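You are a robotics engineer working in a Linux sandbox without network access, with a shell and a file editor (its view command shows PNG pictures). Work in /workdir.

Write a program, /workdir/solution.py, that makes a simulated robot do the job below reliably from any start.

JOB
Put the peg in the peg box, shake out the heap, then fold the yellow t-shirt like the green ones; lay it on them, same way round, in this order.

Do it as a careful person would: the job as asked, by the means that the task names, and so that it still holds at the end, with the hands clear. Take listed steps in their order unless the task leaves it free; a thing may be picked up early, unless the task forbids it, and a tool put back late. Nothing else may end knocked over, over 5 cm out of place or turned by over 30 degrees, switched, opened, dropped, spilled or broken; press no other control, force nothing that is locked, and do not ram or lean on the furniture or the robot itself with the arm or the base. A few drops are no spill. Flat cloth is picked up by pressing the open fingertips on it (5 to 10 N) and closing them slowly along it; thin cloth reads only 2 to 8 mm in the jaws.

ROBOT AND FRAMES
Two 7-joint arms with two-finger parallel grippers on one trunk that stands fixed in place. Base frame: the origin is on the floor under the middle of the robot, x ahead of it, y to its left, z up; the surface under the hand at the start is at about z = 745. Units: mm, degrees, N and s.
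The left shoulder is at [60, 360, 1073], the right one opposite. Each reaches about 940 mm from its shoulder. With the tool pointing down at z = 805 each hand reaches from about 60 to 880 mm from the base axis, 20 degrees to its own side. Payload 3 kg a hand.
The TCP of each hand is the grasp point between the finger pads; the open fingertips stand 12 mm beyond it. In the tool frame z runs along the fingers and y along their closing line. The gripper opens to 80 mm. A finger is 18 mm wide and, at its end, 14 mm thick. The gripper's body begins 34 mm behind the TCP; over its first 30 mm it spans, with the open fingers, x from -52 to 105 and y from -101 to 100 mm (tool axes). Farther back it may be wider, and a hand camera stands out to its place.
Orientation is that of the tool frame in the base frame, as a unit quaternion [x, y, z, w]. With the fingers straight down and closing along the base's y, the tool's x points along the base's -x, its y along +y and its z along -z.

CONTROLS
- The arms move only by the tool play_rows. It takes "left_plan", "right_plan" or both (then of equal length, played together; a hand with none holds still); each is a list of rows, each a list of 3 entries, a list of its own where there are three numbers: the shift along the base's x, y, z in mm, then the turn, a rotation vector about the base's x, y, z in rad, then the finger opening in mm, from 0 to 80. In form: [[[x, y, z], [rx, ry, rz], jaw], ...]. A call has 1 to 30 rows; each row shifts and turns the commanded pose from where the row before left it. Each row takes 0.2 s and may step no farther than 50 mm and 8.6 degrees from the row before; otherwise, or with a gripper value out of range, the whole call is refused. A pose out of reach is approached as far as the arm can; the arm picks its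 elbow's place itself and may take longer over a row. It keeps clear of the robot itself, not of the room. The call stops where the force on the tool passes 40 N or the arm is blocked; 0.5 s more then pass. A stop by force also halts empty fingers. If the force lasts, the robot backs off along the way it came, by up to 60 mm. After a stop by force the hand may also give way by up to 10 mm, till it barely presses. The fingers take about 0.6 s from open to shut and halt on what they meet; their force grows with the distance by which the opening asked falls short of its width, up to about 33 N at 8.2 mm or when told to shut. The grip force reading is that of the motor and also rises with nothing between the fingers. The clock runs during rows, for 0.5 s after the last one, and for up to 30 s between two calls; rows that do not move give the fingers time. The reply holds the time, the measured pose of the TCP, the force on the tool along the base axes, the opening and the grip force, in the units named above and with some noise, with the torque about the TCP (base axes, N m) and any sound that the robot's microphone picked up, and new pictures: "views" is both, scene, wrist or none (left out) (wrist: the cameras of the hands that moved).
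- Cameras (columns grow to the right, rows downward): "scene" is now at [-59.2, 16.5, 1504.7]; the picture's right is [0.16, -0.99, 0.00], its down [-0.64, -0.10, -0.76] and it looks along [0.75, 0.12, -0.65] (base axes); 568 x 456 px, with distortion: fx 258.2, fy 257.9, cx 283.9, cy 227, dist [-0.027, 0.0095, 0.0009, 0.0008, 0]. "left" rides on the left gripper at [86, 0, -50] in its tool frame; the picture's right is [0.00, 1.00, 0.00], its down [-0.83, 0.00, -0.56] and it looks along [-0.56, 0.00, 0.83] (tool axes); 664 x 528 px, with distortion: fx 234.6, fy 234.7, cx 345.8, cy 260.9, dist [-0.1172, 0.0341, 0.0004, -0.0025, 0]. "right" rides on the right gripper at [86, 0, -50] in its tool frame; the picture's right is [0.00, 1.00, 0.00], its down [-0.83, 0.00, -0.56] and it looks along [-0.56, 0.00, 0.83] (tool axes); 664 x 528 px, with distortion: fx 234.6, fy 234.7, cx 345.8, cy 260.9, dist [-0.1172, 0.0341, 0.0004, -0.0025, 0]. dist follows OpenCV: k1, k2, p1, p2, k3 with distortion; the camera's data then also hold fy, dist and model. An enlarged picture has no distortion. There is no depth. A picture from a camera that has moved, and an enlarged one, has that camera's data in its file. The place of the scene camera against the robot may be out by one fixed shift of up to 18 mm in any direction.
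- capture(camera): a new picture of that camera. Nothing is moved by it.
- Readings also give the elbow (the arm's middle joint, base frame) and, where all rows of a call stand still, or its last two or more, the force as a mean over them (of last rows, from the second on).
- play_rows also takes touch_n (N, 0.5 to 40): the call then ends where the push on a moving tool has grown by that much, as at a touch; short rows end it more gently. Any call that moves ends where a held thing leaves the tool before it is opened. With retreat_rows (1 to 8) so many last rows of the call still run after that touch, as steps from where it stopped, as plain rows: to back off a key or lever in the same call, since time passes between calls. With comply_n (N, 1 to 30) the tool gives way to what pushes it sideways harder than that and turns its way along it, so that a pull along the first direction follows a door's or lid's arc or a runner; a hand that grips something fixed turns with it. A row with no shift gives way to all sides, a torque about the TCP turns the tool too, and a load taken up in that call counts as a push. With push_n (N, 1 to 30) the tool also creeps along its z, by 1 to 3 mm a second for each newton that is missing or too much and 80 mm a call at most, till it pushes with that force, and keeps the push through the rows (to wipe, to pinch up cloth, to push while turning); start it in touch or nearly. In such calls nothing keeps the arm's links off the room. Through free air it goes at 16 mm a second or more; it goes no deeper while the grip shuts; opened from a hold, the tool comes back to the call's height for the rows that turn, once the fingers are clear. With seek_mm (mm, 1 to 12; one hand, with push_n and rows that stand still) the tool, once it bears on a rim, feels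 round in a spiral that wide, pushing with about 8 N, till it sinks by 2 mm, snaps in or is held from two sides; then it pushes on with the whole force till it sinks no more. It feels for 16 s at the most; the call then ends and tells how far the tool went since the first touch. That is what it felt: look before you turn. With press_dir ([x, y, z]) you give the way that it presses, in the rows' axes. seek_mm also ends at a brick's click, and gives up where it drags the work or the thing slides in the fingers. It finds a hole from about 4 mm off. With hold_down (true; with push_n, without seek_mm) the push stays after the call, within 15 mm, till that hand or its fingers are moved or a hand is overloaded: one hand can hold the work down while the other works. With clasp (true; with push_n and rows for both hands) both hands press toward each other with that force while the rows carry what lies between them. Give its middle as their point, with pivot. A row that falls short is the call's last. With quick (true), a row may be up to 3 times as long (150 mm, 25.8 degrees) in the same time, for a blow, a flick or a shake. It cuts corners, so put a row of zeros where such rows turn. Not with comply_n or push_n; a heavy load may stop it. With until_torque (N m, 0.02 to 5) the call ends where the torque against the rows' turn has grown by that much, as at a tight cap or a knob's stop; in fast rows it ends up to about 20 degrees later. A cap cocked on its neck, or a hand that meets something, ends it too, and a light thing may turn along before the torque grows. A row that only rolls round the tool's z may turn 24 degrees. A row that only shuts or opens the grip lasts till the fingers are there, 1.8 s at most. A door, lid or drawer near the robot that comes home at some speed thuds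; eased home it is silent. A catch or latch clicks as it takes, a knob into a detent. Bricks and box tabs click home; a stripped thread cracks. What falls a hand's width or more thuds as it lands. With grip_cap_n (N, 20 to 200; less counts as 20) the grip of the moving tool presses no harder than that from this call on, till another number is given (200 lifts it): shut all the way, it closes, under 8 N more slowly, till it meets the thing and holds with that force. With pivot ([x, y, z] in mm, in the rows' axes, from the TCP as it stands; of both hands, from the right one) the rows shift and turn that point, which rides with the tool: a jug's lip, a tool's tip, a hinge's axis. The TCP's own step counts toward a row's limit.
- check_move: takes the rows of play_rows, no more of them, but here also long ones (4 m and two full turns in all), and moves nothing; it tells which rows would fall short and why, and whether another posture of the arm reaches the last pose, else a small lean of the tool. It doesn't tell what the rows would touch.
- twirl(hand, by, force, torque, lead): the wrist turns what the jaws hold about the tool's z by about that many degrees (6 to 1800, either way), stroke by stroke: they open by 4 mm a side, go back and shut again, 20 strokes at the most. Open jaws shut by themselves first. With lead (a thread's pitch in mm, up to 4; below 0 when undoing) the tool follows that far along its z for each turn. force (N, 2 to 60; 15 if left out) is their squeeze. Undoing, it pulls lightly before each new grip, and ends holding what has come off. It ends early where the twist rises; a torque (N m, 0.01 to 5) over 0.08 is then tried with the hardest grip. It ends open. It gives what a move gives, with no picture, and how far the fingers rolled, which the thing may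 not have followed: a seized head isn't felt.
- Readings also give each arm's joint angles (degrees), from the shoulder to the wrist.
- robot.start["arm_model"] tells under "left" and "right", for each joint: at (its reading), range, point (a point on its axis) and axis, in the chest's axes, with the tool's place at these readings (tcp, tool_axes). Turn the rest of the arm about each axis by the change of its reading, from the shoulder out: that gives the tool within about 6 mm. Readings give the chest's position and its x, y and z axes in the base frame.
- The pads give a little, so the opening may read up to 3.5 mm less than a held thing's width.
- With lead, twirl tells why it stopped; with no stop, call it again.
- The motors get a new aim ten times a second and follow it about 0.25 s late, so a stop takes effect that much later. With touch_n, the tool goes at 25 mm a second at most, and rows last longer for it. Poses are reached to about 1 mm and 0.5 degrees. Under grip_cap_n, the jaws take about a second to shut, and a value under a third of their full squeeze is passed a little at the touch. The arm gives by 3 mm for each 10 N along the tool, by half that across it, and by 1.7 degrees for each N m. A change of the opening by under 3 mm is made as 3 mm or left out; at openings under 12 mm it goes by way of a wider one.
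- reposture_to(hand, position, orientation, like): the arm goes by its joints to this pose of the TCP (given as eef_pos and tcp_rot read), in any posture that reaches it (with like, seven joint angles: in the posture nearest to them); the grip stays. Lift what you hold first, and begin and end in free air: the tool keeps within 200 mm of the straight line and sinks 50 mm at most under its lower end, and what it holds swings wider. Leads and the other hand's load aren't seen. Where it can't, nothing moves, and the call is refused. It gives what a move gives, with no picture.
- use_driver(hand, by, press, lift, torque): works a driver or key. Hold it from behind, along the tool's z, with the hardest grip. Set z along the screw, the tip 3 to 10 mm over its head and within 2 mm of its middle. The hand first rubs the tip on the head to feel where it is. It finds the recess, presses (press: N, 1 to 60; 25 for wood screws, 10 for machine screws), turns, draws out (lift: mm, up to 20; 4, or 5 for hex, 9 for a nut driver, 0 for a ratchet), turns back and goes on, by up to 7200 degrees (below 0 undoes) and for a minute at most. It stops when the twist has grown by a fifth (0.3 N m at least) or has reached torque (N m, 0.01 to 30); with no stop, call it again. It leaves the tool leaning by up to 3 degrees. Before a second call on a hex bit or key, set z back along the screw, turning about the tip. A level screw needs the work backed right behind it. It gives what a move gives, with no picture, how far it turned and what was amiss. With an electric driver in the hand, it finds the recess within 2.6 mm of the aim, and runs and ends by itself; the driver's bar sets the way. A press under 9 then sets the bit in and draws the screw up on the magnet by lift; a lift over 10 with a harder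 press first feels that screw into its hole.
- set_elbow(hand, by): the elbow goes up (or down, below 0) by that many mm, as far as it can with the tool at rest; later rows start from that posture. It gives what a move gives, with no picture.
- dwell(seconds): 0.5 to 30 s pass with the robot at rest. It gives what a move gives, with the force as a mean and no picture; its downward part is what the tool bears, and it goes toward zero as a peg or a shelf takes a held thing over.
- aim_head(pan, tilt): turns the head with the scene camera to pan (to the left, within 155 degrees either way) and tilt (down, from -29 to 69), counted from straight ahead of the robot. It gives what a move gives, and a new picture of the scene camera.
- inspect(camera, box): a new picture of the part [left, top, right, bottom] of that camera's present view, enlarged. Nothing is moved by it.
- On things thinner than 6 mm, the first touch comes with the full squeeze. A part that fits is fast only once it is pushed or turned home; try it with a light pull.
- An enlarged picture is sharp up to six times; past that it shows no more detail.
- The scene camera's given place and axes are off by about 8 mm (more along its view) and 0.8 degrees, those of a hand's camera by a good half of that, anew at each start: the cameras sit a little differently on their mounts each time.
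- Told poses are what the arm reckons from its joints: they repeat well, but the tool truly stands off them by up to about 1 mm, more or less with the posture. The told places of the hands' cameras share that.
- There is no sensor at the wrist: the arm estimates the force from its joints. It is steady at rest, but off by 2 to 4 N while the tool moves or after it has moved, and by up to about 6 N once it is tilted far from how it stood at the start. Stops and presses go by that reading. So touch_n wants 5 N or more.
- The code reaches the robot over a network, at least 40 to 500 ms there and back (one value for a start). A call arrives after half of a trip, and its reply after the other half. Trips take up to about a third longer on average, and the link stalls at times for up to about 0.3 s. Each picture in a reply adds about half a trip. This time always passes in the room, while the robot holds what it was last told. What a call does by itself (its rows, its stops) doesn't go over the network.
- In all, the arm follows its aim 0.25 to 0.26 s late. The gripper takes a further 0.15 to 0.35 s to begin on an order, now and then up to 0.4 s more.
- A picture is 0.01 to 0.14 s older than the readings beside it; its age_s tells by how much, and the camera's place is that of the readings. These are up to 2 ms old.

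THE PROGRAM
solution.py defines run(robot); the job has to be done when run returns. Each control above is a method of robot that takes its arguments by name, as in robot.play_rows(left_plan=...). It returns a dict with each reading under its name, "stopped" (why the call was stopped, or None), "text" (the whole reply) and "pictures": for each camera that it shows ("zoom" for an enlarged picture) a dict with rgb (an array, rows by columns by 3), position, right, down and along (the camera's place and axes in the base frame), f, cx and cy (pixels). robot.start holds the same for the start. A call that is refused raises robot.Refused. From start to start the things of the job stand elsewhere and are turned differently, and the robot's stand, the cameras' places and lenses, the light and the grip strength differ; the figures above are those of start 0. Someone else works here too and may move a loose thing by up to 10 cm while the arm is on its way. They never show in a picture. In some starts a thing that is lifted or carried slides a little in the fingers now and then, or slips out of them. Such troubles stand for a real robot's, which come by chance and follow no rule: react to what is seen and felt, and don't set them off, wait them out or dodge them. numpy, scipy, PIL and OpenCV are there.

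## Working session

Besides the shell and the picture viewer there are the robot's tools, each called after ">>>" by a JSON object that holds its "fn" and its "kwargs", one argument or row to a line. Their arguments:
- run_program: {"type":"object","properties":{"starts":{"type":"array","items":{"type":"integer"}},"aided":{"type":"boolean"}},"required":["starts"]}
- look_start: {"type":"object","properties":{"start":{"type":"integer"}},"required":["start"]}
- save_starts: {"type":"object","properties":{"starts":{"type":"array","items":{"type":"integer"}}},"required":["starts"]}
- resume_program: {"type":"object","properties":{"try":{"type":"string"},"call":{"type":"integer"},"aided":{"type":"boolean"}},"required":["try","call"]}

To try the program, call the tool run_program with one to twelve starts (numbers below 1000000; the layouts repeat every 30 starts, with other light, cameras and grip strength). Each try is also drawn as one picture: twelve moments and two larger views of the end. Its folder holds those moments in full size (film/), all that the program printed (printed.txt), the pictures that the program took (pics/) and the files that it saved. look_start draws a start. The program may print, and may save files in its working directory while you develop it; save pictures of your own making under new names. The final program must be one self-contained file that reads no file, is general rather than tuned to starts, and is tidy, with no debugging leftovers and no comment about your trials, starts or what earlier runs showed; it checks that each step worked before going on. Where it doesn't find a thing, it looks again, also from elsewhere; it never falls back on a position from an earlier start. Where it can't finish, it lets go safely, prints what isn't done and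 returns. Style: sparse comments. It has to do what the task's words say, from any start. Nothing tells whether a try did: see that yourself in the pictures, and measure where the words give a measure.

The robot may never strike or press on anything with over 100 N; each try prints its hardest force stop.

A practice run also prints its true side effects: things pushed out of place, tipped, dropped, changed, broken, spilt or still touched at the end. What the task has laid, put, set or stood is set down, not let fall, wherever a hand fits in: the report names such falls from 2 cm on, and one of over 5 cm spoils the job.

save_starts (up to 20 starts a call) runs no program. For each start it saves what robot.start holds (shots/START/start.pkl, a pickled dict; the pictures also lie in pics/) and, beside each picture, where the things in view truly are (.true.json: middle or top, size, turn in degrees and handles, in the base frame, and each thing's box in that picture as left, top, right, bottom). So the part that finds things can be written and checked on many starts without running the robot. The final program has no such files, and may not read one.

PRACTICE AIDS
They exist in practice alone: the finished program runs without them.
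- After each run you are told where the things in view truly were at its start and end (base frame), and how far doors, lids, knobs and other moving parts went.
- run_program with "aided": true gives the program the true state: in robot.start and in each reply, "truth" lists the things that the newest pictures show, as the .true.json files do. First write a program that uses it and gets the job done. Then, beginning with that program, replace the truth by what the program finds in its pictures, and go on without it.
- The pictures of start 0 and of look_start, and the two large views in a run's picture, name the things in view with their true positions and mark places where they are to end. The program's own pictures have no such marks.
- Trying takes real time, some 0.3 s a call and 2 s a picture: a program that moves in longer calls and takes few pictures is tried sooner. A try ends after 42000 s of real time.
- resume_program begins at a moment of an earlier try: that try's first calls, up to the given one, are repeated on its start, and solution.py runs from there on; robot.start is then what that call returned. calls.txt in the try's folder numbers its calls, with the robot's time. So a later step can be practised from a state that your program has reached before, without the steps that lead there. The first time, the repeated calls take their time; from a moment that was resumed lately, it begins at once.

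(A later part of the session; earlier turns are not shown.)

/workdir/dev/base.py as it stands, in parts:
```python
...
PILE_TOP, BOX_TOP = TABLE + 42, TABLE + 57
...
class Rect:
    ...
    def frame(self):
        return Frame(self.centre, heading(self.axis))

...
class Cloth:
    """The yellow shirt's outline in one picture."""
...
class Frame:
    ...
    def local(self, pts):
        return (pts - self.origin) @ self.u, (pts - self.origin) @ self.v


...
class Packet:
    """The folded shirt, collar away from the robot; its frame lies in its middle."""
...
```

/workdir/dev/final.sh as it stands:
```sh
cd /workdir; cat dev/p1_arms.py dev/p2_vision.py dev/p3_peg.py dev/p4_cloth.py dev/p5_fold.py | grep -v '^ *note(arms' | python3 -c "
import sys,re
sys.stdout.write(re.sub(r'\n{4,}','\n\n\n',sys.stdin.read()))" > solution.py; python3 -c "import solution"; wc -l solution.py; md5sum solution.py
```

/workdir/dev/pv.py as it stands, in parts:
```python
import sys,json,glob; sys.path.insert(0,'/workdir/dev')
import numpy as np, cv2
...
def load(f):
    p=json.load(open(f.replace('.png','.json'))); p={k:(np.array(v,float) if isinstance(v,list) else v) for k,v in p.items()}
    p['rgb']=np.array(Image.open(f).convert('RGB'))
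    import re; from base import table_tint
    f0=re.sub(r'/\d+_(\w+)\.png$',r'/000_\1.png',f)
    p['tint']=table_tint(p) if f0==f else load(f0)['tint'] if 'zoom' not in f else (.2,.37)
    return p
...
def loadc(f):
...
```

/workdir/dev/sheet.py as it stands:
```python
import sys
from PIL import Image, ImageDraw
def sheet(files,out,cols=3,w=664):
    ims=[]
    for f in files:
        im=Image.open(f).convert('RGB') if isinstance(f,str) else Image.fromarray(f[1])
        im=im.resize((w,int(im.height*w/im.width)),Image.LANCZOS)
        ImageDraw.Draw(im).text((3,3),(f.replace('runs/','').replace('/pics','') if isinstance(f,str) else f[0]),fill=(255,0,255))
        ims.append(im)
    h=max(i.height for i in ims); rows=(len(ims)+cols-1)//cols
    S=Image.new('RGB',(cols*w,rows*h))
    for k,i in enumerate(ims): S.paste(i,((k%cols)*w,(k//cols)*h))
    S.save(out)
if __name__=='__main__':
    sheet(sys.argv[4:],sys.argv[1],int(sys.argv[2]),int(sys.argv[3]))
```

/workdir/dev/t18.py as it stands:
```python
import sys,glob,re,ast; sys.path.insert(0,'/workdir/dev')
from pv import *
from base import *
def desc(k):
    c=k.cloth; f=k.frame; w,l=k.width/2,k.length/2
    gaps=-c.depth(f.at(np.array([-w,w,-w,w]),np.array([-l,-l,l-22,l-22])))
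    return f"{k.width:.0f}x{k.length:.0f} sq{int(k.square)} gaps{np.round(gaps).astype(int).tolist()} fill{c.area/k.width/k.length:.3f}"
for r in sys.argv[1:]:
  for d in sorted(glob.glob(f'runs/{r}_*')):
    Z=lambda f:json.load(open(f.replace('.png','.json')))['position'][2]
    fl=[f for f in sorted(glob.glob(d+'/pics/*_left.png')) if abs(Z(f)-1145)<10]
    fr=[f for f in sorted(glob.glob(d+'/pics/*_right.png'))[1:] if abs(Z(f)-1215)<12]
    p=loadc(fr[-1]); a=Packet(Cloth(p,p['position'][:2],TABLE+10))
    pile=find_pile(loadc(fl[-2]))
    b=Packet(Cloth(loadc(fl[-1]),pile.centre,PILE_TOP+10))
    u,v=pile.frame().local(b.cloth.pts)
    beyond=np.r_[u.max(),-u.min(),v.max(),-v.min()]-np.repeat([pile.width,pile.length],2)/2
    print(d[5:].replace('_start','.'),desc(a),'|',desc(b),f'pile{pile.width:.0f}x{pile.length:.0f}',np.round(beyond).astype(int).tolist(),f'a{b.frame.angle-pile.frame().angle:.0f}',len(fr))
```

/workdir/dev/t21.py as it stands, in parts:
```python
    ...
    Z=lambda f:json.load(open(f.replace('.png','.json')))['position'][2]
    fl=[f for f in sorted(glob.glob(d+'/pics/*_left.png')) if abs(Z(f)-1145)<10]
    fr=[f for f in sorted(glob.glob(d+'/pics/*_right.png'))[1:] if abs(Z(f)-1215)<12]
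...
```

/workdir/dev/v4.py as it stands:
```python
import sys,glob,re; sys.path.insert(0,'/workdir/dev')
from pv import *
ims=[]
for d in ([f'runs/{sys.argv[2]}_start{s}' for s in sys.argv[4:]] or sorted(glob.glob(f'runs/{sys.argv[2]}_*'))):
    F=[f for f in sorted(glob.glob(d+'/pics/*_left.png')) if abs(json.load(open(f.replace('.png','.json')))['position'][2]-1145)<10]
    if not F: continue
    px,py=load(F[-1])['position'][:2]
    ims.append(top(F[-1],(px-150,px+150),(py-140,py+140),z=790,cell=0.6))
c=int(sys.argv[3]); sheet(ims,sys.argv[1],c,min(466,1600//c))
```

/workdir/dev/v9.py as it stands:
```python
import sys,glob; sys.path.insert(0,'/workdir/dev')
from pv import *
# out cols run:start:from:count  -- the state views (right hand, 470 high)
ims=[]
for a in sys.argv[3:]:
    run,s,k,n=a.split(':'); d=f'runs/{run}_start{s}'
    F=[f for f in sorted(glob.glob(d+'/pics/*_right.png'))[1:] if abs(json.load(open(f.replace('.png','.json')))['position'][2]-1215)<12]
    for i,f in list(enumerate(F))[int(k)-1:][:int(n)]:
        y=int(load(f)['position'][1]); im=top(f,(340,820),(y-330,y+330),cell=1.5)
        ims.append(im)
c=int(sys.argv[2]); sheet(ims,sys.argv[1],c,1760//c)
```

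View /workdir/out/a.png

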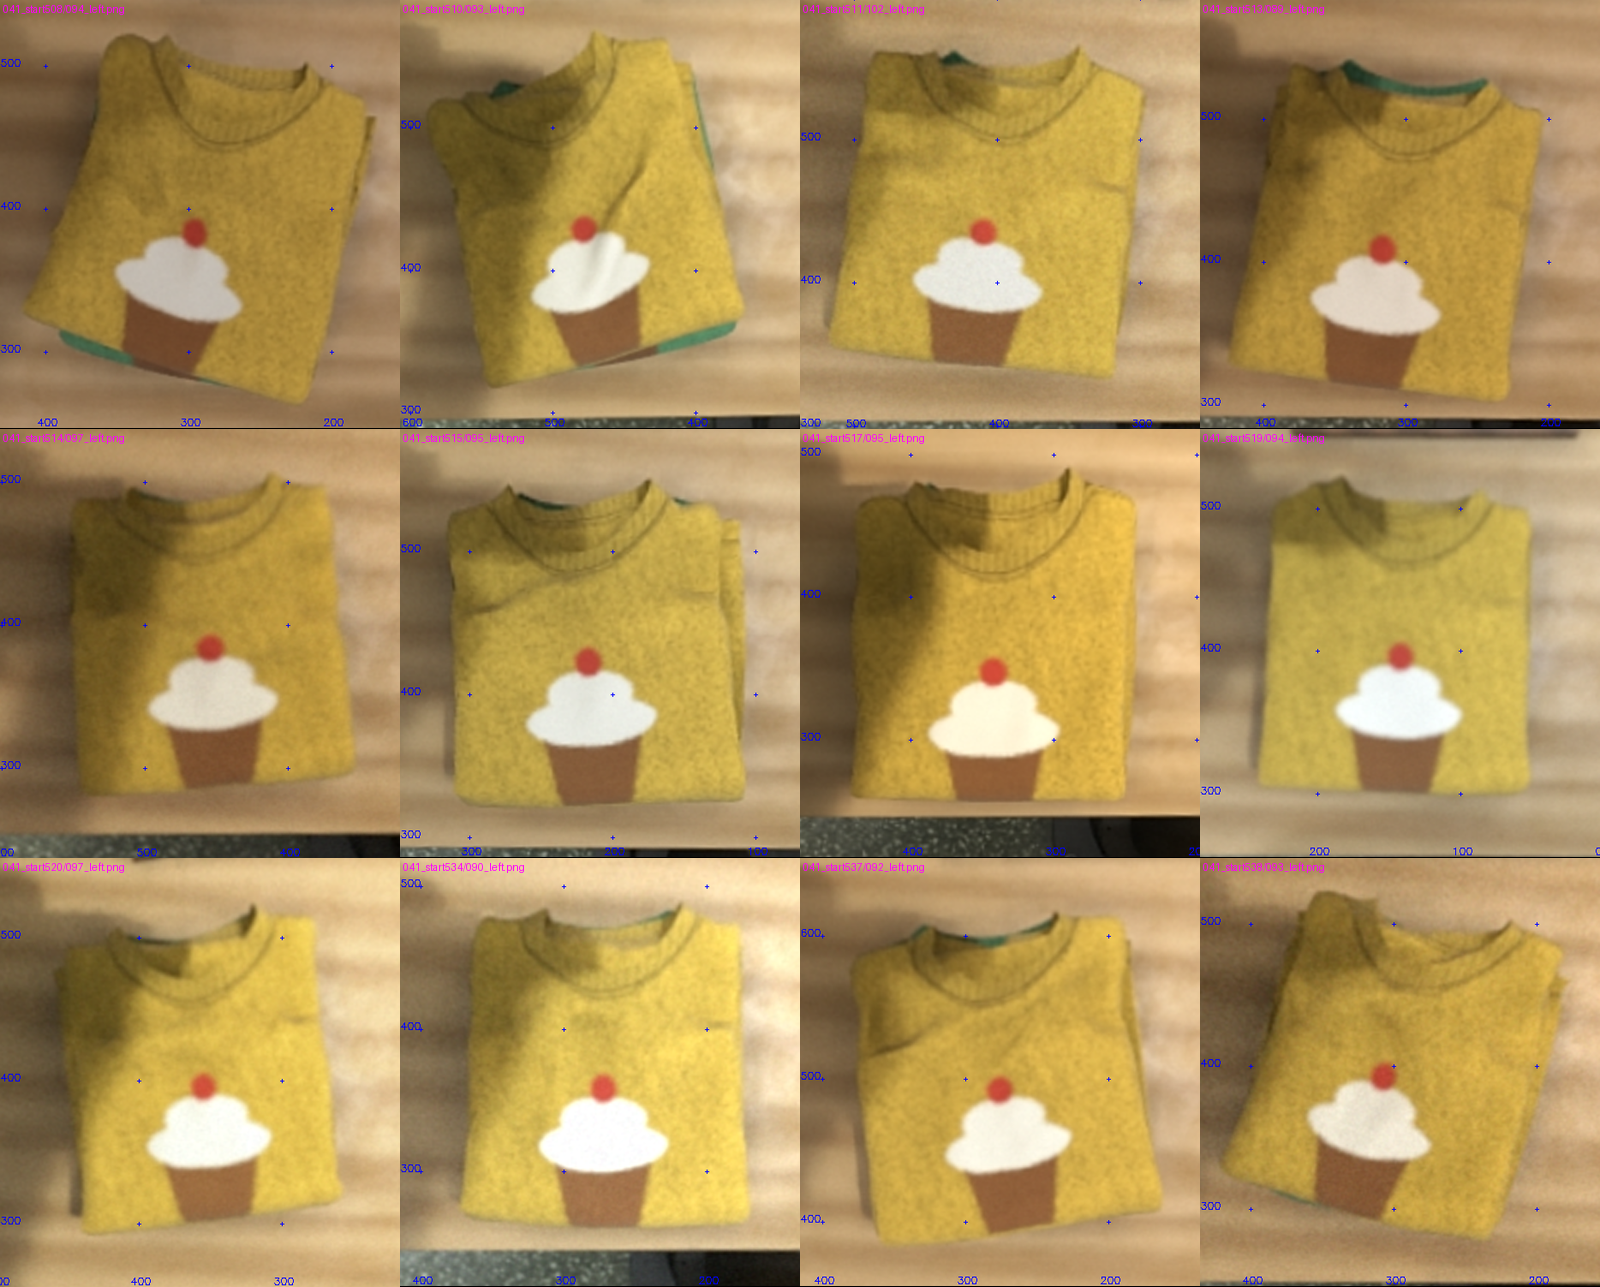

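```bash
cd /workdir; cat dev/p3_peg.py; sed -n 2,24p runs/041_start520/log.txt | sed 's/q=\[[^]]*\]//g; s/TEXT.*//; s/F=\[[^]]*\]//' | cut -c1-170
```

```text
def survey(arms, near):
    """Look for peg and box from above, first at the given spot and then round it."""
    for shift in ((0, 0), (-90, 60), (40, -120), (0, 160), (-160, -160)):
        pic = arms.look("left", np.add(near, shift), 330, first=[{"left": arms.raised("left", TABLE + 120), "speed": 40}])
        peg, box = find_peg(pic), find_box(pic)
        if peg and box:
            return peg, box
    raise Stuck("the peg or its box can't be seen")


def in_box(peg, box):
    u, v = box.frame().local(peg.centre)
    return abs(u) < box.width / 2 - 12 and abs(v) < box.length / 2 - 20


def pick_peg(arms, peg, box, wary):
    yaw = easy_yaw("left", peg.centre, heading(peg.axis))
    for _ in range(4):
        aim, yaw = peg.centre, nearest(heading(peg.axis), yaw, 180)
        arms.move({"left": pose_at("left", aim, TABLE + 105, yaw), "jaw": {"left": 38}}, {"wait": 1}, views="wrist")
        peg = find_peg(arms.picture("left"))
        if peg is None:
            return False
        if dist(peg.centre, aim) < 10 and abs(nearest(heading(peg.axis) - yaw, 0, 180)) < 10:
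            break
    aim, yaw = peg.centre, nearest(heading(peg.axis), yaw, 180)
    lean = 14 * unit(box.centre - aim) * wary
    if not arms.move({"left": pose_at("left", aim, TABLE + 72, yaw, lean)}, speed=40):
        return False
    low = pose_at("left", aim, TABLE + TIP + 2, yaw, lean)
    arms.move({"left": shifted(low, z=24), "speed": 10}, {"left": low}, speed=2, touch_n=7)
    grip = shifted(arms.pose("left"), z=4 if arms.last["stopped"] else 0)
    arms.move({"left": grip}, {"wait": 1}, {"jaw": {"left": 0}}, grip_cap_n=20)
    arms.move({"left": pose_at("left", aim, TABLE + 100, yaw, lean)}, speed=30)
    return arms.holds("left", 5)


def set_peg(arms, xy, yaw):
    """Lower the peg, if it is still held, till it touches; let go unless it has met the box's rim."""
    if arms.holds("left", 5) and arms.move({"left": pose_at("left", xy, TABLE + 90, yaw)}, speed=40):
        arms.move({"left": pose_at("left", xy, TABLE + 18, yaw)}, speed=10, touch_n=6)
        if arms.pose("left")[2] < TABLE + 62:
            arms.move({"left": shifted(arms.pose("left"), z=2)}, {"jaw": {"left": arms.opening("left") + 10}})
        arms.move({"left": arms.raised("left", TABLE + 120)}, speed=40)


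def place_peg(arms, box):
    """Set the peg down askew, where the fingers have the most room."""
    held = arms.pose("left")
    yaw = min((easy_yaw("left", box.centre, heading(box.axis) + s) for s in (42, -42)), key=lambda a: abs(a - held[3]))
    box = find_box(arms.look("left", box.centre, 240, yaw)) or find_box(arms.look("left", box.centre, 380))
    if box:
        set_peg(arms, box.centre, min((nearest(heading(box.axis) + s, yaw, 180) for s in (42, -42)), key=lambda a: abs(a - yaw)))


def stow_peg(arms, near):
    for attempt in range(6):
        peg, box = survey(arms, near)
        if in_box(peg, box):
            arms.move({"left": shifted(arms.pose("left"), z=10), "jaw": {"left": 80}}, grip_cap_n=200, views="wrist")
            return box
        near = (peg.centre + box.centre) / 2
        if pick_peg(arms, peg, box, wary=attempt % 2):
            picked = arms.pose("left")
            for _ in range(3):
                if arms.holds("left", 5):
                    place_peg(arms, box)
            set_peg(arms, picked[:2], picked[3])
    raise Stuck("the peg won't go into its box")

#1 +2 t=2.1 [do_job/stow_peg/survey/look]  quick=True views=wrist rows=6 | l [725. 316.] 1002.6 o=80.0  
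#2 +4 t=3.7 [do_job/stow_peg/pick_peg]  quick=True views=wrist rows=4 | l [630. 416.] 849.5 o=37.7  
#3 +5 t=4.7 [do_job/stow_peg/pick_peg]   rows=1 | l [631. 413.] 816.7 o=37.7  
#4 +9 t=8.9 [do_job/stow_peg/pick_peg]  touch_n=7 rows=16 | l [631. 412.] 767.3 o=37.7   
#5 +11 t=11.4 [do_job/stow_peg/pick_peg]  grip_cap_n=20 rows=3 | l [631. 413.] 770.9 o=16.8  
#6 +13 t=12.6 [do_job/stow_peg/pick_peg]   rows=3 | l [630. 413.] 844.8 o=16.8  
#7 +14 t=13.7 [do_job/stow_peg/place_peg/look]  quick=True views=wrist rows=7 | l [660. 353.] 871.6 o=0.0   
#8 +16 t=15.2 [do_job/stow_peg/place_peg/look]  quick=True views=wrist rows=4 | l [732. 317.] 1051.3 o=0.0  
#9 +17 t=16.6 [do_job/stow_peg/survey/look]  quick=True views=wrist rows=3 | l [714. 366.] 1002.8 o=0.0  
#10 +19 t=18.2 [do_job/stow_peg/pick_peg]  quick=True views=wrist rows=4 | l [625. 445.] 850.1 o=38.0  
#11 +20 t=19.4 [do_job/stow_peg/pick_peg]   rows=3 | l [618. 446.] 816.6 o=38.0  
#12 +23 t=23.8 [do_job/stow_peg/pick_peg]  touch_n=7 rows=16 | l [616. 448.] 764.9 o=38.0   
#13 +26 t=26.5 [do_job/stow_peg/pick_peg]  grip_cap_n=20 rows=3 | l [617. 448.] 770.5 o=15.3  
#14 +27 t=27.7 [do_job/stow_peg/pick_peg]   rows=3 | l [616. 448.] 843.2 o=15.3  
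#15 +30 t=29.5 [do_job/stow_peg/place_peg/look]  quick=True views=wrist rows=6 | l [699. 272.] 906.1 o=0.0   
#16 +32 t=31.5 [do_job/stow_peg/survey/look]  quick=True views=wrist rows=6 | l [712. 377.] 1002.5 o=0.0  
#17 +33 t=33.0 [do_job/stow_peg]  views=wrist grip_cap_n=200 rows=1 | l [712. 377.] 1012.3 o=80.0  
#18 +36 t=35.2 [do_job/view_pile/look]  quick=True views=wrist rows=4 | l [547. 365.] 1072.8 o=80.0   | r [ 520. -390.] 1034.9 o=80.0 F=[-0.  1. -1.] 
NOTE area 228.0 212.0 [590.0, -148.0] [315.0, -66.0] [409.4, 358.9] 180.5 219.5
#19 +39 t=37.5 [do_job/view_cloth/look]  quick=True views=wrist rows=6 | l [520. 390.] 1034.2 o=80.0   | r [ 754. -340.] 1052.0 o=80.0 F=[ 1.  1. -1.] 
#20 +40 t=38.9 [do_job/view_cloth/tidy] reposture_to hand=right position=[753.6, -340.5, 1052.0] orientation=[0.003, 0.993, 0.002, -0.115] like=[-17.08959995035071, 39.0,
#21 +106 t=43.3 [do_job/open_heap/take_top]  quick=True rows=11 | r [ 726. -328.] 814.7 o=4.7  
#22 +292 t=49.6 [do_job/open_heap/trail]  quick=True rows=25 | r [ 528. -358.] 785.1 o=4.5  
```

```bash
cd /workdir; sh dev/final.sh; cp solution.py dev/final_d.py; diff dev/final_c.py solution.py; python3 -m pyflakes solution.py 2>/dev/null; grep -n "open(\|note(\|log(\"\|truth" solution.py; ls runs shots | grep -o "5[4-9][0-9]$" | sort -u | paste -sd' '
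```

```text
1092 solution.py
b35106324bfb2097b346e7829d748638  solution.py
17c17
< PATIENCE = 1200.0  # seconds
---
> PATIENCE = 1600.0  # seconds
467a468,477
> def collar_offset(cloth, frame, top):
>     """How far to the side the curved seam round the collar lies."""
>     shade = np.log(cloth.plan.rgb[..., :2].sum(-1) + 12.0)
>     lines = np.clip(ndi.gaussian_laplace(shade, 1), -0.02, 0.02)
>     u = np.linspace(-50, 50, 31)
>     aside, below = np.mgrid[-50:51:2, 35:96:2].reshape(2, -1, 1)
>     arcs = frame.at(aside + u, top - below + u ** 2 / 80)
>     return aside[cloth.plan.sample(lines, arcs).mean(1).argmax(), 0]
> 
> 
488a499
>         self.collar = collar_offset(cloth, crease, self.length)
733a745,755
> def take_top(arms, xy, heights, opening):
>     """Shut the right hand lower and lower till it has the uppermost fold."""
>     for z in arms.floor(xy, 30) + np.array(heights):
>         over = {"right": pose_at("right", xy, TABLE + 155, 90), "jaw": {"right": opening}}
>         arms.move(over, {"right": pose_at("right", xy, z, 90), "speed": 40}, {"jaw": {"right": 0}})
>         if arms.holds("right"):
>             arms.misses = 0
>             return True
>     return pinch(arms, {"right": (xy, 90, (0, 0))})
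> 
> 
738,745c760
<     for z in (70, 45, 25):
<         over = {"right": pose_at("right", top, TABLE + 155, 90), "jaw": {"right": 50}}
<         arms.move(over, {"right": pose_at("right", top, TABLE + z, 90), "speed": 40}, {"jaw": {"right": 0}})
<         if arms.holds("right"):
<             arms.misses = 0
<             break
<     held = arms.holds("right") or pinch(arms, {"right": (top, 90, (0, 0))})
<     shaken = held and trail(arms, "right", (x, y, TABLE + 470), (x, y - 400, TABLE + 40), -55)
---
>     shaken = take_top(arms, top, (70, 45, 25), 50) and trail(arms, "right", (x, y, TABLE + 470), (x, y - 400, TABLE + 40), -55)
792c807
< def open_further(arms, area, cloth, last):
---
> def open_further(arms, area, cloth, done):
793a809
>     last = done[-1]
797a814,817
>     if done[-3:] == ["hung"] * 3:
>         # A doubled shirt stays so while both halves are taken together.
>         tip, inward = cloth.tip(score)
>         return take_top(arms, tip + 50 * inward, range(55, 18, -6), 30) and hang_out(arms, area) and "peeled"
858c878
<             step = open_further(arms, area, cloth, done[-1])
---
>             step = open_further(arms, area, cloth, done)
931c951
<         over = Frame(ahead.at(6, found if abs(found - hem) < 70 else hem), ahead.angle)
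---
>         over = Frame(ahead.at(4, found if abs(found - hem) < 70 else hem), ahead.angle)
976c996
< def is_neat(packet, pile):
---
> def is_neat(packet, pile, aside=23):
978c998
<     return packet.front_up and packet.square and min(excess) > -13 and max(excess) < 24
---
>     return packet.front_up and packet.square and abs(packet.collar) < aside and min(excess) > -13 and max(excess) < 24
1014c1034,1035
<         if not is_neat(packet, pile):
---
>         # Carrying may shift the collar farther.
>         if not is_neat(packet, pile, aside=17):
```

>>> {"fn": "run_program", "kwargs": {
  "starts": [542,546,548,551,552,553,555,556,557,558,561,562]
}}

```text
start 542: the program ran to its end; ended at 246 s after 69 calls; force stops 0; side effects: none; picture: runs/042_start542/film.png
truly, at the start (base frame, mm): peg middle [652.0, 407.0, 763.0], turned 66.0 degrees; peg pot top [635.0, 267.0, 759.0], turned -90.0 degrees; yellow t-shirt middle [779.0, -361.0, 777.0], its own corners (two of the hem, then the upper outer ends) [[701.0, -372.0, 746.0], [772.0, -358.0, 746.0], [837.0, -456.0, 746.0], [718.0, -289.0, 746.0]], the middle of its top edge [865.0, -377.0, 750.0], 21% lying open; peg box middle [635.0, 267.0, 777.0], turned -90.0 degrees; small board middle [635.0, 315.0, 750.0], turned -90.0 degrees; folded green t-shirt middle [370.0, 368.0, 776.0], turned -87.0 degrees; folded green t-shirt middle [381.0, 374.0, 755.0], turned -90.0 degrees; red-checked towel middle [770.0, 536.0, 771.0], its own corners [[755.0, 516.0, 746.0], [872.0, 499.0, 752.0], [746.0, 493.0, 794.0], [638.0, 504.0, 754.0]], 16% lying open
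truly, at the end (base frame, mm): peg middle [638.0, 265.0, 767.0], turned 48.0 degrees; peg pot top [635.0, 267.0, 759.0], turned -90.0 degrees; yellow t-shirt middle [352.0, 375.0, 799.0], its own corners (two of the hem, then the upper outer ends) [[428.0, 399.0, 794.0], [446.0, 340.0, 797.0], [372.0, 312.0, 796.0], [355.0, 441.0, 796.0]], the middle of its top edge [460.0, 386.0, 788.0], 27% lying open; folded green t-shirt middle [370.0, 368.0, 776.0], turned -87.0 degrees; folded green t-shirt middle [381.0, 374.0, 755.0], turned -90.0 degrees; peg box middle [635.0, 267.0, 777.0], turned -90.0 degrees; small board middle [635.0, 315.0, 750.0], turned -90.0 degrees

start 546: the program ran to its end; ended at 259 s after 72 calls; force stops 0; side effects: none; picture: runs/042_start546/film.png
truly, at the start (base frame, mm): peg middle [653.0, 376.0, 763.0], turned -104.0 degrees; peg pot top [708.0, 239.0, 759.0], turned -14.0 degrees; yellow t-shirt middle [781.0, -380.0, 777.0], its own corners (two of the hem, then the upper outer ends) [[704.0, -359.0, 746.0], [776.0, -374.0, 746.0], [797.0, -489.0, 746.0], [753.0, -289.0, 746.0]], the middle of its top edge [853.0, -428.0, 750.0], 20% lying open; peg box middle [708.0, 239.0, 777.0], turned -14.0 degrees; folded green t-shirt middle [447.0, 336.0, 776.0], turned -84.0 degrees; small board middle [689.0, 263.0, 750.0], turned -89.0 degrees; folded green t-shirt middle [459.0, 345.0, 755.0], turned -86.0 degrees
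truly, at the end (base frame, mm): peg middle [709.0, 237.0, 767.0], turned -56.0 degrees; peg pot top [708.0, 239.0, 759.0], turned -14.0 degrees; yellow t-shirt middle [438.0, 332.0, 799.0], its own corners (two of the hem, then the upper outer ends) [[517.0, 375.0, 796.0], [526.0, 308.0, 797.0], [460.0, 269.0, 796.0], [456.0, 315.0, 803.0]], the middle of its top edge [540.0, 351.0, 788.0], 27% lying open; folded green t-shirt middle [447.0, 336.0, 776.0], turned -84.0 degrees; folded green t-shirt middle [459.0, 345.0, 755.0], turned -86.0 degrees; peg box middle [708.0, 239.0, 777.0], turned -14.0 degrees; small board middle [689.0, 263.0, 750.0], turned -89.0 degrees

start 548: the program ran to its end; ended at 246 s after 66 calls; force stops 0; side effects: none; picture: runs/042_start548/film.png
truly, at the start (base frame, mm): peg middle [638.0, 435.0, 763.0], turned -10.0 degrees; peg pot top [649.0, 317.0, 759.0], turned -85.0 degrees; yellow t-shirt middle [746.0, -299.0, 777.0], its own corners (two of the hem, then the upper outer ends) [[668.0, -311.0, 746.0], [739.0, -296.0, 746.0], [805.0, -393.0, 746.0], [684.0, -228.0, 746.0]], the middle of its top edge [832.0, -313.0, 750.0], 21% lying open; peg box middle [649.0, 317.0, 777.0], turned -85.0 degrees; folded green t-shirt middle [394.0, 381.0, 776.0], turned -82.0 degrees; small board middle [645.0, 365.0, 750.0], turned -85.0 degrees; folded green t-shirt middle [405.0, 391.0, 755.0], turned -84.0 degrees
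truly, at the end (base frame, mm): peg middle [653.0, 314.0, 767.0], turned -43.0 degrees; peg pot top [649.0, 317.0, 759.0], turned -85.0 degrees; yellow t-shirt middle [391.0, 382.0, 799.0], its own corners (two of the hem, then the upper outer ends) [[472.0, 404.0, 801.0], [492.0, 359.0, 796.0], [408.0, 285.0, 795.0], [405.0, 421.0, 802.0]], the middle of its top edge [497.0, 400.0, 788.0], 28% lying open; folded green t-shirt middle [394.0, 381.0, 776.0], turned -82.0 degrees; folded green t-shirt middle [406.0, 391.0, 755.0], turned -84.0 degrees; peg box middle [649.0, 317.0, 777.0], turned -85.0 degrees; small board middle [645.0, 365.0, 750.0], turned -85.0 degrees

start 551: the program ran to its end; ended at 234 s after 66 calls; force stops 0; side effects: none; picture: runs/042_start551/film.png
truly, at the start (base frame, mm): peg middle [642.0, 427.0, 763.0], turned -3.0 degrees; peg pot top [635.0, 267.0, 759.0], turned -90.0 degrees; yellow t-shirt middle [806.0, -334.0, 777.0], its own corners (two of the hem, then the upper outer ends) [[728.0, -344.0, 746.0], [800.0, -331.0, 746.0], [862.0, -430.0, 746.0], [747.0, -261.0, 746.0]], the middle of its top edge [892.0, -352.0, 750.0], 20% lying open; peg box middle [635.0, 267.0, 777.0], turned -90.0 degrees; small board middle [635.0, 315.0, 750.0], turned -90.0 degrees; folded green t-shirt middle [388.0, 362.0, 776.0], turned -86.0 degrees; folded green t-shirt middle [401.0, 369.0, 755.0], turned -89.0 degrees
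truly, at the end (base frame, mm): peg middle [637.0, 263.0, 767.0], turned -47.0 degrees; peg pot top [635.0, 267.0, 759.0], turned -90.0 degrees; yellow t-shirt middle [383.0, 358.0, 799.0], its own corners (two of the hem, then the upper outer ends) [[470.0, 381.0, 798.0], [479.0, 339.0, 796.0], [390.0, 283.0, 797.0], [410.0, 319.0, 807.0]], the middle of its top edge [487.0, 358.0, 791.0], 26% lying open; folded green t-shirt middle [388.0, 362.0, 776.0], turned -86.0 degrees; folded green t-shirt middle [401.0, 369.0, 755.0], turned -89.0 degrees; peg box middle [635.0, 267.0, 777.0], turned -90.0 degrees; small board middle [635.0, 315.0, 750.0], turned -90.0 degrees

start 552: the program ran to its end; ended at 249 s after 67 calls; force stops 0; side effects: none; picture: runs/042_start552/film.png
truly, at the start (base frame, mm): peg middle [646.0, 445.0, 763.0], turned -68.0 degrees; peg pot top [635.0, 317.0, 759.0], turned -90.0 degrees; yellow t-shirt middle [729.0, -288.0, 777.0], its own corners (two of the hem, then the upper outer ends) [[651.0, -301.0, 746.0], [722.0, -285.0, 746.0], [788.0, -381.0, 746.0], [667.0, -217.0, 746.0]], the middle of its top edge [815.0, -302.0, 750.0], 21% lying open; peg box middle [635.0, 317.0, 777.0], turned -90.0 degrees; small board middle [635.0, 365.0, 750.0], turned -90.0 degrees; folded green t-shirt middle [407.0, 408.0, 776.0], turned -93.0 degrees; folded green t-shirt middle [417.0, 408.0, 755.0], turned -95.0 degrees; red-checked towel middle [770.0, 586.0, 771.0], its own corners [[755.0, 566.0, 746.0], [872.0, 549.0, 752.0], [746.0, 543.0, 794.0], [638.0, 554.0, 754.0]], 16% lying open
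truly, at the end (base frame, mm): peg middle [636.0, 315.0, 767.0], turned -44.0 degrees; peg pot top [635.0, 317.0, 759.0], turned -90.0 degrees; yellow t-shirt middle [395.0, 409.0, 799.0], its own corners (two of the hem, then the upper outer ends) [[479.0, 440.0, 800.0], [481.0, 378.0, 797.0], [388.0, 314.0, 809.0], [407.0, 374.0, 805.0]], the middle of its top edge [498.0, 401.0, 788.0], 27% lying open; folded green t-shirt middle [407.0, 408.0, 776.0], turned -93.0 degrees; folded green t-shirt middle [417.0, 408.0, 755.0], turned -95.0 degrees; peg box middle [635.0, 317.0, 777.0], turned -90.0 degrees; small board middle [635.0, 365.0, 750.0], turned -90.0 degrees

start 553: the program ran to its end; ended at 266 s after 67 calls; force stops 0; side effects: none; picture: runs/042_start553/film.png
truly, at the start (base frame, mm): peg middle [575.0, 392.0, 763.0], turned -81.0 degrees; peg pot top [699.0, 312.0, 759.0], turned -164.0 degrees; yellow t-shirt middle [775.0, -358.0, 777.0], its own corners (two of the hem, then the upper outer ends) [[696.0, -354.0, 746.0], [769.0, -354.0, 746.0], [813.0, -462.0, 746.0], [729.0, -276.0, 746.0]], the middle of its top edge [856.0, -390.0, 750.0], 20% lying open; folded green t-shirt middle [391.0, 348.0, 776.0], turned -94.0 degrees; folded green t-shirt middle [401.0, 348.0, 755.0], turned -96.0 degrees; small board middle [635.0, 315.0, 750.0], turned -90.0 degrees; peg box middle [699.0, 312.0, 777.0], turned -164.0 degrees
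truly, at the end (base frame, mm): peg middle [697.0, 312.0, 767.0], turned -121.0 degrees; peg pot top [699.0, 312.0, 759.0], turned -164.0 degrees; yellow t-shirt middle [381.0, 348.0, 799.0], its own corners (two of the hem, then the upper outer ends) [[473.0, 379.0, 796.0], [466.0, 306.0, 796.0], [403.0, 288.0, 796.0], [400.0, 311.0, 808.0]], the middle of its top edge [482.0, 337.0, 788.0], 27% lying open; folded green t-shirt middle [391.0, 348.0, 776.0], turned -94.0 degrees; folded green t-shirt middle [401.0, 348.0, 755.0], turned -96.0 degrees; small board middle [635.0, 315.0, 750.0], turned -90.0 degrees; peg box middle [699.0, 312.0, 777.0], turned -164.0 degrees

start 555: the program ran to its end; ended at 489 s after 129 calls; force stops 0; side effects: none; picture: runs/042_start555/film.png
truly, at the start (base frame, mm): peg middle [678.0, 449.0, 763.0], turned 109.0 degrees; peg pot top [679.0, 318.0, 759.0], turned -94.0 degrees; yellow t-shirt middle [799.0, -305.0, 777.0], its own corners (two of the hem, then the upper outer ends) [[722.0, -323.0, 746.0], [792.0, -303.0, 746.0], [865.0, -394.0, 746.0], [732.0, -239.0, 746.0]], the middle of its top edge [886.0, -313.0, 750.0], 20% lying open; peg box middle [679.0, 318.0, 777.0], turned -94.0 degrees; folded green t-shirt middle [444.0, 441.0, 776.0], turned -93.0 degrees; folded green t-shirt middle [454.0, 441.0, 755.0], turned -96.0 degrees; small board middle [682.0, 366.0, 750.0], turned -94.0 degrees
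truly, at the end (base frame, mm): peg middle [677.0, 320.0, 767.0], turned 125.0 degrees; peg pot top [679.0, 318.0, 759.0], turned -94.0 degrees; yellow t-shirt middle [441.0, 443.0, 799.0], its own corners (two of the hem, then the upper outer ends) [[540.0, 477.0, 797.0], [545.0, 406.0, 795.0], [437.0, 382.0, 795.0], [447.0, 401.0, 808.0]], the middle of its top edge [545.0, 430.0, 793.0], 27% lying open; folded green t-shirt middle [444.0, 441.0, 776.0], turned -93.0 degrees; folded green t-shirt middle [454.0, 441.0, 755.0], turned -96.0 degrees; peg box middle [679.0, 318.0, 777.0], turned -94.0 degrees; small board middle [682.0, 366.0, 750.0], turned -94.0 degrees

start 556: the program ran to its end; ended at 622 s after 153 calls; force stops 0; side effects: none; picture: runs/042_start556/film.png
truly, at the start (base frame, mm): peg middle [635.0, 385.0, 763.0], turned -15.0 degrees; peg pot top [635.0, 267.0, 759.0], turned -90.0 degrees; yellow t-shirt middle [713.0, -329.0, 777.0], its own corners (two of the hem, then the upper outer ends) [[634.0, -333.0, 746.0], [706.0, -326.0, 746.0], [762.0, -429.0, 746.0], [659.0, -252.0, 746.0]], the middle of its top edge [797.0, -353.0, 750.0], 21% lying open; peg box middle [635.0, 267.0, 777.0], turned -90.0 degrees; folded green t-shirt middle [407.0, 366.0, 776.0], turned -94.0 degrees; small board middle [635.0, 315.0, 750.0], turned -90.0 degrees; folded green t-shirt middle [417.0, 365.0, 755.0], turned -97.0 degrees
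truly, at the end (base frame, mm): peg middle [638.0, 264.0, 767.0], turned -50.0 degrees; peg pot top [635.0, 267.0, 759.0], turned -90.0 degrees; yellow t-shirt middle [391.0, 367.0, 798.0], its own corners (two of the hem, then the upper outer ends) [[483.0, 393.0, 796.0], [472.0, 326.0, 797.0], [410.0, 286.0, 796.0], [408.0, 320.0, 805.0]], the middle of its top edge [495.0, 349.0, 788.0], 28% lying open; folded green t-shirt middle [407.0, 366.0, 776.0], turned -94.0 degrees; folded green t-shirt middle [417.0, 365.0, 755.0], turned -97.0 degrees; peg box middle [635.0, 267.0, 777.0], turned -90.0 degrees; small board middle [635.0, 315.0, 750.0], turned -90.0 degrees

start 557: the program ran to its end; ended at 246 s after 66 calls; force stops 0; side effects: none; picture: runs/042_start557/film.png
truly, at the start (base frame, mm): peg middle [575.0, 454.0, 759.0], turned 96.0 degrees; peg pot top [655.0, 288.0, 759.0], turned -99.0 degrees; yellow t-shirt middle [727.0, -317.0, 777.0], its own corners (two of the hem, then the upper outer ends) [[653.0, -346.0, 746.0], [720.0, -316.0, 746.0], [805.0, -396.0, 746.0], [651.0, -261.0, 746.0]], the middle of its top edge [814.0, -313.0, 750.0], 21% lying open; peg box middle [655.0, 288.0, 777.0], turned -99.0 degrees; small board middle [630.0, 314.0, 750.0], turned -91.0 degrees; folded green t-shirt middle [396.0, 361.0, 776.0], turned -89.0 degrees; folded green t-shirt middle [406.0, 364.0, 755.0], turned -92.0 degrees; red-checked towel middle [770.0, 536.0, 771.0], its own corners [[755.0, 516.0, 746.0], [872.0, 499.0, 752.0], [746.0, 493.0, 794.0], [638.0, 504.0, 754.0]], 16% lying open
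truly, at the end (base frame, mm): peg middle [655.0, 288.0, 767.0], turned 123.0 degrees; peg pot top [656.0, 288.0, 759.0], turned -99.0 degrees; yellow t-shirt middle [389.0, 369.0, 799.0], its own corners (two of the hem, then the upper outer ends) [[470.0, 383.0, 800.0], [480.0, 329.0, 798.0], [411.0, 336.0, 794.0], [402.0, 324.0, 805.0]], the middle of its top edge [490.0, 368.0, 790.0], 26% lying open; folded green t-shirt middle [396.0, 361.0, 776.0], turned -89.0 degrees; folded green t-shirt middle [406.0, 364.0, 755.0], turned -92.0 degrees; small board middle [630.0, 314.0, 750.0], turned -91.0 degrees; peg box middle [656.0, 288.0, 777.0], turned -99.0 degrees

start 558: the program ran to its end; ended at 383 s after 101 calls; force stops 0; side effects: none; picture: runs/042_start558/film.png
truly, at the start (base frame, mm): peg middle [622.0, 431.0, 763.0], turned 41.0 degrees; peg pot top [635.0, 317.0, 759.0], turned -90.0 degrees; yellow t-shirt middle [786.0, -316.0, 777.0], its own corners (two of the hem, then the upper outer ends) [[710.0, -338.0, 746.0], [779.0, -314.0, 746.0], [856.0, -401.0, 746.0], [715.0, -253.0, 746.0]], the middle of its top edge [873.0, -319.0, 750.0], 20% lying open; peg box middle [635.0, 317.0, 777.0], turned -90.0 degrees; small board middle [635.0, 365.0, 750.0], turned -90.0 degrees; folded green t-shirt middle [401.0, 395.0, 776.0], turned -84.0 degrees; folded green t-shirt middle [413.0, 403.0, 755.0], turned -87.0 degrees
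truly, at the end (base frame, mm): peg middle [637.0, 317.0, 767.0], turned -47.0 degrees; peg pot top [635.0, 317.0, 759.0], turned -90.0 degrees; yellow t-shirt middle [394.0, 395.0, 799.0], its own corners (two of the hem, then the upper outer ends) [[482.0, 440.0, 799.0], [488.0, 371.0, 797.0], [430.0, 364.0, 795.0], [417.0, 349.0, 802.0]], the middle of its top edge [501.0, 416.0, 789.0], 27% lying open; folded green t-shirt middle [401.0, 395.0, 776.0], turned -84.0 degrees; folded green t-shirt middle [413.0, 403.0, 755.0], turned -87.0 degrees; peg box middle [635.0, 317.0, 777.0], turned -90.0 degrees; small board middle [635.0, 365.0, 750.0], turned -90.0 degrees

start 561: the program ran to its end; ended at 230 s after 68 calls; force stops 0; side effects: none; picture: runs/042_start561/film.png
truly, at the start (base frame, mm): peg middle [624.0, 448.0, 753.0], turned 176.0 degrees; peg pot top [635.0, 267.0, 759.0], turned -90.0 degrees; yellow t-shirt middle [687.0, -355.0, 777.0], its own corners (two of the hem, then the upper outer ends) [[616.0, -389.0, 746.0], [680.0, -355.0, 746.0], [770.0, -428.0, 746.0], [607.0, -305.0, 746.0]], the middle of its top edge [773.0, -345.0, 750.0], 20% lying open; peg box middle [635.0, 267.0, 777.0], turned -90.0 degrees; small board middle [635.0, 315.0, 750.0], turned -90.0 degrees; folded green t-shirt middle [397.0, 347.0, 776.0], turned -86.0 degrees; folded green t-shirt middle [409.0, 354.0, 755.0], turned -89.0 degrees; red-checked towel middle [770.0, 536.0, 771.0], its own corners [[755.0, 516.0, 746.0], [873.0, 499.0, 752.0], [746.0, 493.0, 794.0], [638.0, 504.0, 754.0]], 16% lying open
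truly, at the end (base frame, mm): peg middle [642.0, 261.0, 767.0], turned 132.0 degrees; peg pot top [636.0, 267.0, 759.0], turned -90.0 degrees; yellow t-shirt middle [390.0, 347.0, 799.0], its own corners (two of the hem, then the upper outer ends) [[477.0, 368.0, 796.0], [483.0, 317.0, 797.0], [424.0, 288.0, 796.0], [418.0, 304.0, 804.0]], the middle of its top edge [499.0, 348.0, 788.0], 27% lying open; folded green t-shirt middle [398.0, 347.0, 776.0], turned -86.0 degrees; folded green t-shirt middle [409.0, 354.0, 755.0], turned -89.0 degrees; peg box middle [636.0, 267.0, 777.0], turned -90.0 degrees; small board middle [635.0, 315.0, 750.0], turned -90.0 degrees

start 562: the program ran to its end; ended at 259 s after 69 calls; force stops 0; side effects: none; picture: runs/042_start562/film.png
truly, at the start (base frame, mm): peg middle [589.0, 440.0, 760.0], turned -103.0 degrees; peg pot top [678.0, 298.0, 759.0], turned 80.0 degrees; yellow t-shirt middle [692.0, -325.0, 777.0], its own corners (two of the hem, then the upper outer ends) [[613.0, -332.0, 746.0], [685.0, -322.0, 746.0], [744.0, -423.0, 746.0], [634.0, -250.0, 746.0]], the middle of its top edge [776.0, -345.0, 750.0], 21% lying open; peg box middle [678.0, 298.0, 777.0], turned 80.0 degrees; small board middle [639.0, 314.0, 750.0], turned -86.0 degrees; folded green t-shirt middle [397.0, 352.0, 776.0], turned -82.0 degrees; folded green t-shirt middle [408.0, 362.0, 755.0], turned -85.0 degrees; red-checked towel middle [770.0, 536.0, 771.0], its own corners [[755.0, 516.0, 746.0], [872.0, 499.0, 752.0], [746.0, 493.0, 794.0], [638.0, 504.0, 754.0]], 16% lying open
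truly, at the end (base frame, mm): peg middle [681.0, 292.0, 767.0], turned -60.0 degrees; peg pot top [678.0, 298.0, 759.0], turned 80.0 degrees; yellow t-shirt middle [382.0, 351.0, 800.0], its own corners (two of the hem, then the upper outer ends) [[463.0, 398.0, 802.0], [477.0, 330.0, 795.0], [419.0, 309.0, 796.0], [363.0, 413.0, 796.0]], the middle of its top edge [486.0, 379.0, 789.0], 27% lying open; folded green t-shirt middle [397.0, 352.0, 776.0], turned -82.0 degrees; folded green t-shirt middle [409.0, 362.0, 755.0], turned -85.0 degrees; small board middle [639.0, 314.0, 750.0], turned -86.0 degrees; peg box middle [678.0, 298.0, 777.0], turned 80.0 degrees
```

```bash
cd /workdir; md5sum solution.py runs/042_start542/solution.py; cat runs/042_*/printed.txt; python3 dev/v4.py out/a.png 042 4; sed -i 's/ sq{int(k.square)} / sq{int(k.square)} c{k.collar} /' dev/t18.py; python3 dev/t18.py 042 | sed 's/ .* | / /'
```

```text
b35106324bfb2097b346e7829d748638  solution.py
b35106324bfb2097b346e7829d748638  runs/042_start542/solution.py
042.542 194x217 sq1 c-4 gaps[1, 5, 4, 6] fill0.898 pile181x218 [3, 20, -5, 5] a-0 6
042.546 190x215 sq1 c-6 gaps[0, 4, -3, 5] fill0.902 pile181x219 [8, 7, -2, 0] a0 7
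042.548 190x217 sq1 c-8 gaps[7, 4, 3, 2] fill0.916 pile181x218 [10, 9, 5, -4] a0 6
042.551 186x210 sq1 c4 gaps[2, 5, 3, -3] fill0.918 pile181x216 [9, 6, -1, -4] a-1 6
042.552 191x213 sq1 c0 gaps[3, 4, 7, -3] fill0.907 pile181x217 [6, 12, -4, 0] a-0 6
042.553 191x214 sq1 c-2 gaps[2, 4, 0, 4] fill0.900 pile181x217 [4, 7, -3, 3] a-1 6
042.555 187x214 sq1 c10 gaps[5, 3, 4, 1] fill0.912 pile181x218 [0, 10, 5, -5] a-1 12
042.556 190x213 sq1 c4 gaps[4, 4, 5, -1] fill0.906 pile181x218 [6, 14, -9, 9] a-2 16
042.557 188x211 sq1 c-8 gaps[1, 7, 2, 2] fill0.898 pile178x214 [1, 19, -3, -1] a-4 6
042.558 188x219 sq1 c-10 gaps[0, 5, 3, 3] fill0.902 pile182x217 [4, 9, 5, -2] a1 10
042.561 184x221 sq1 c0 gaps[2, 5, 0, -5] fill0.916 pile183x218 [7, 11, 2, 1] a-2 6
042.562 189x221 sq1 c-8 gaps[1, 3, -1, 5] fill0.907 pile182x218 [12, 8, -3, 11] a3 6
```

View /workdir/out/a.png

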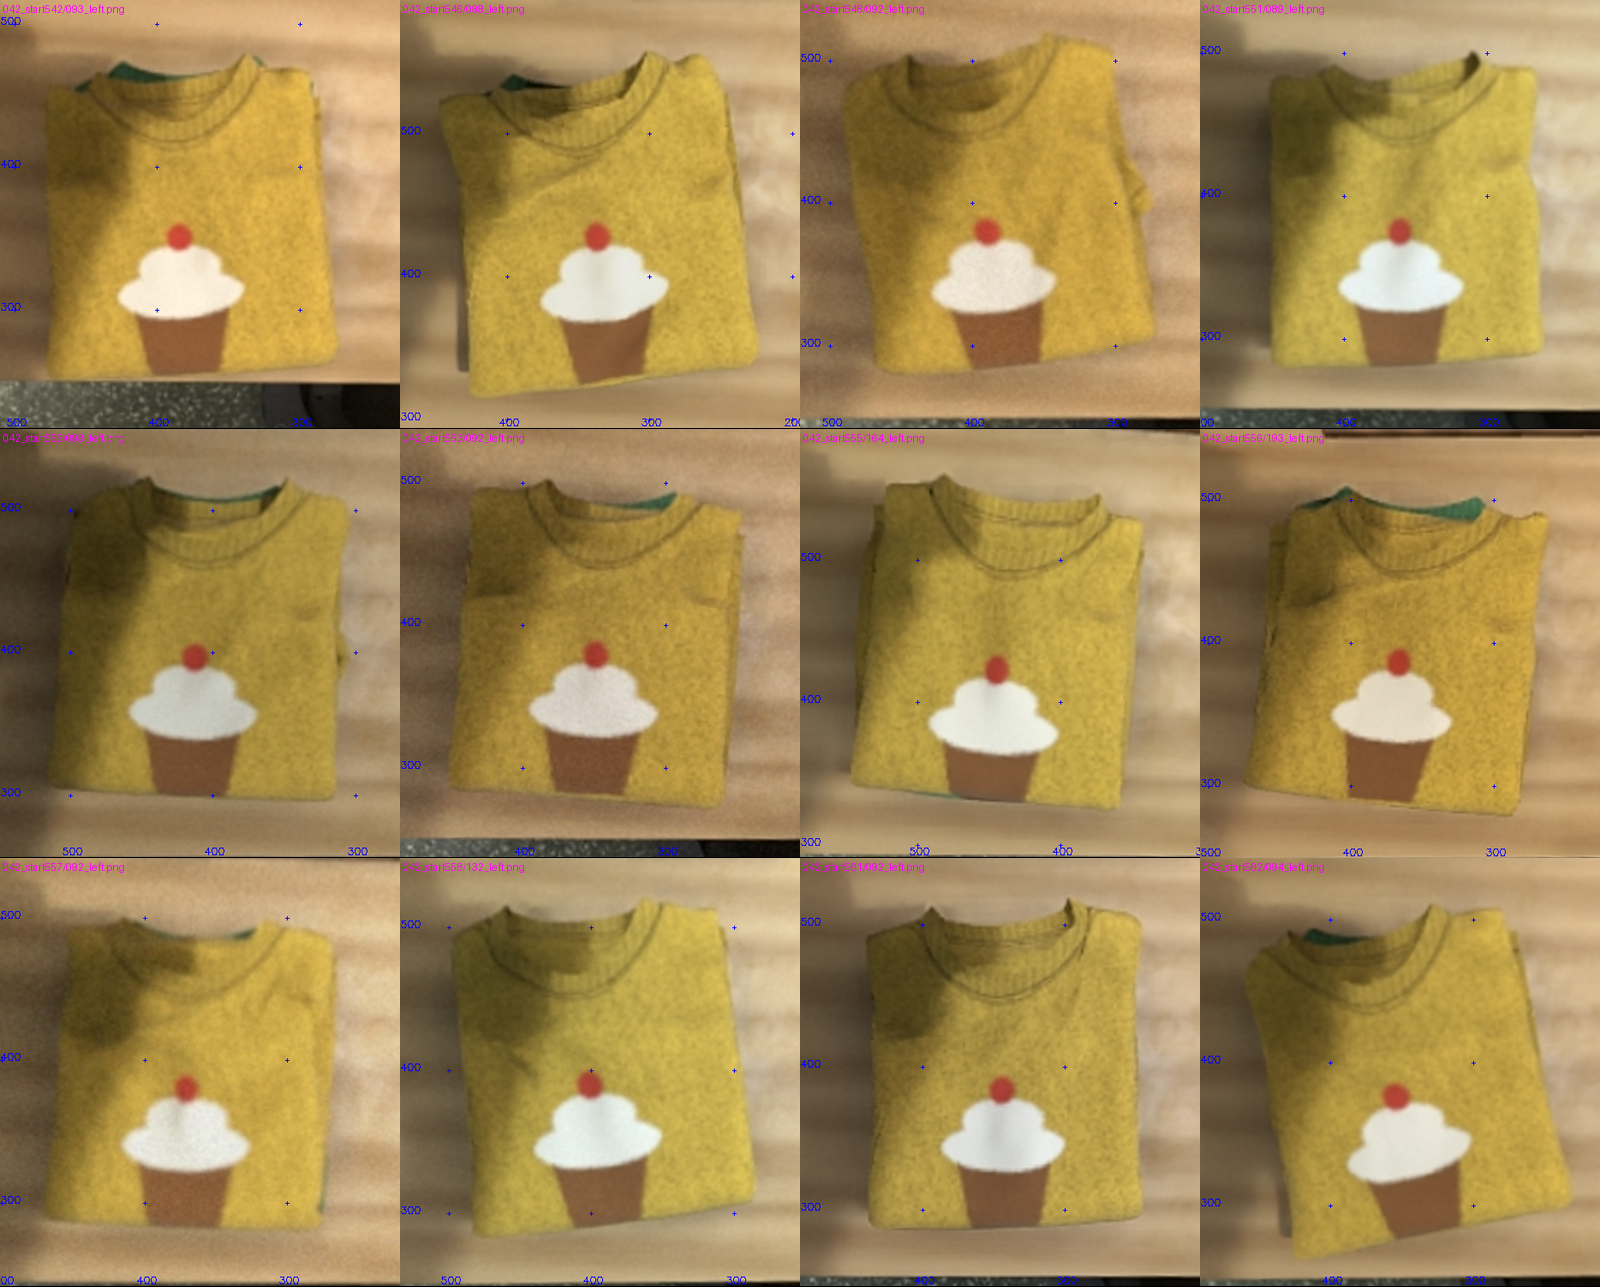

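```bash
cd /workdir; md5sum solution.py dev/final_d.py; python3 dev/v9.py out/b.png 8 042:555:1:12 042:556:1:16 042:558:1:10; python3 - <<'E'
import sys,glob; sys.path.insert(0,'/workdir/dev')
from pv import *
from base import *
Z=lambda f:json.load(open(f.replace('.png','.json')))['position'][2]
for s in (548,552):
    fl=[f for f in sorted(glob.glob(f'runs/042_start{s}/pics/*_left.png')) if abs(Z(f)-1145)<10]
    p=loadc(fl[-1]); k=Packet(Cloth(p,p['position'][:2],PILE_TOP+10)); u,v=k.frame.local(k.cloth.pts)
    print(s,'tab',round(np.abs(u).max()-k.width/2,1))
for d in sorted(glob.glob('runs/042_*')):
    n=[f for f in sorted(glob.glob(d+'/pics/*_left.png'))[:14] if abs(Z(f)-900)<8]
    print(d[-3:],len(n),end='; ')
E
```

```text
b35106324bfb2097b346e7829d748638  solution.py
b35106324bfb2097b346e7829d748638  dev/final_d.py
548 tab 8.8
552 tab 4.2
542 1; 546 1; 548 1; 551 1; 552 1; 553 1; 555 1; 556 1; 557 1; 558 1; 561 1; 562 2; 
```

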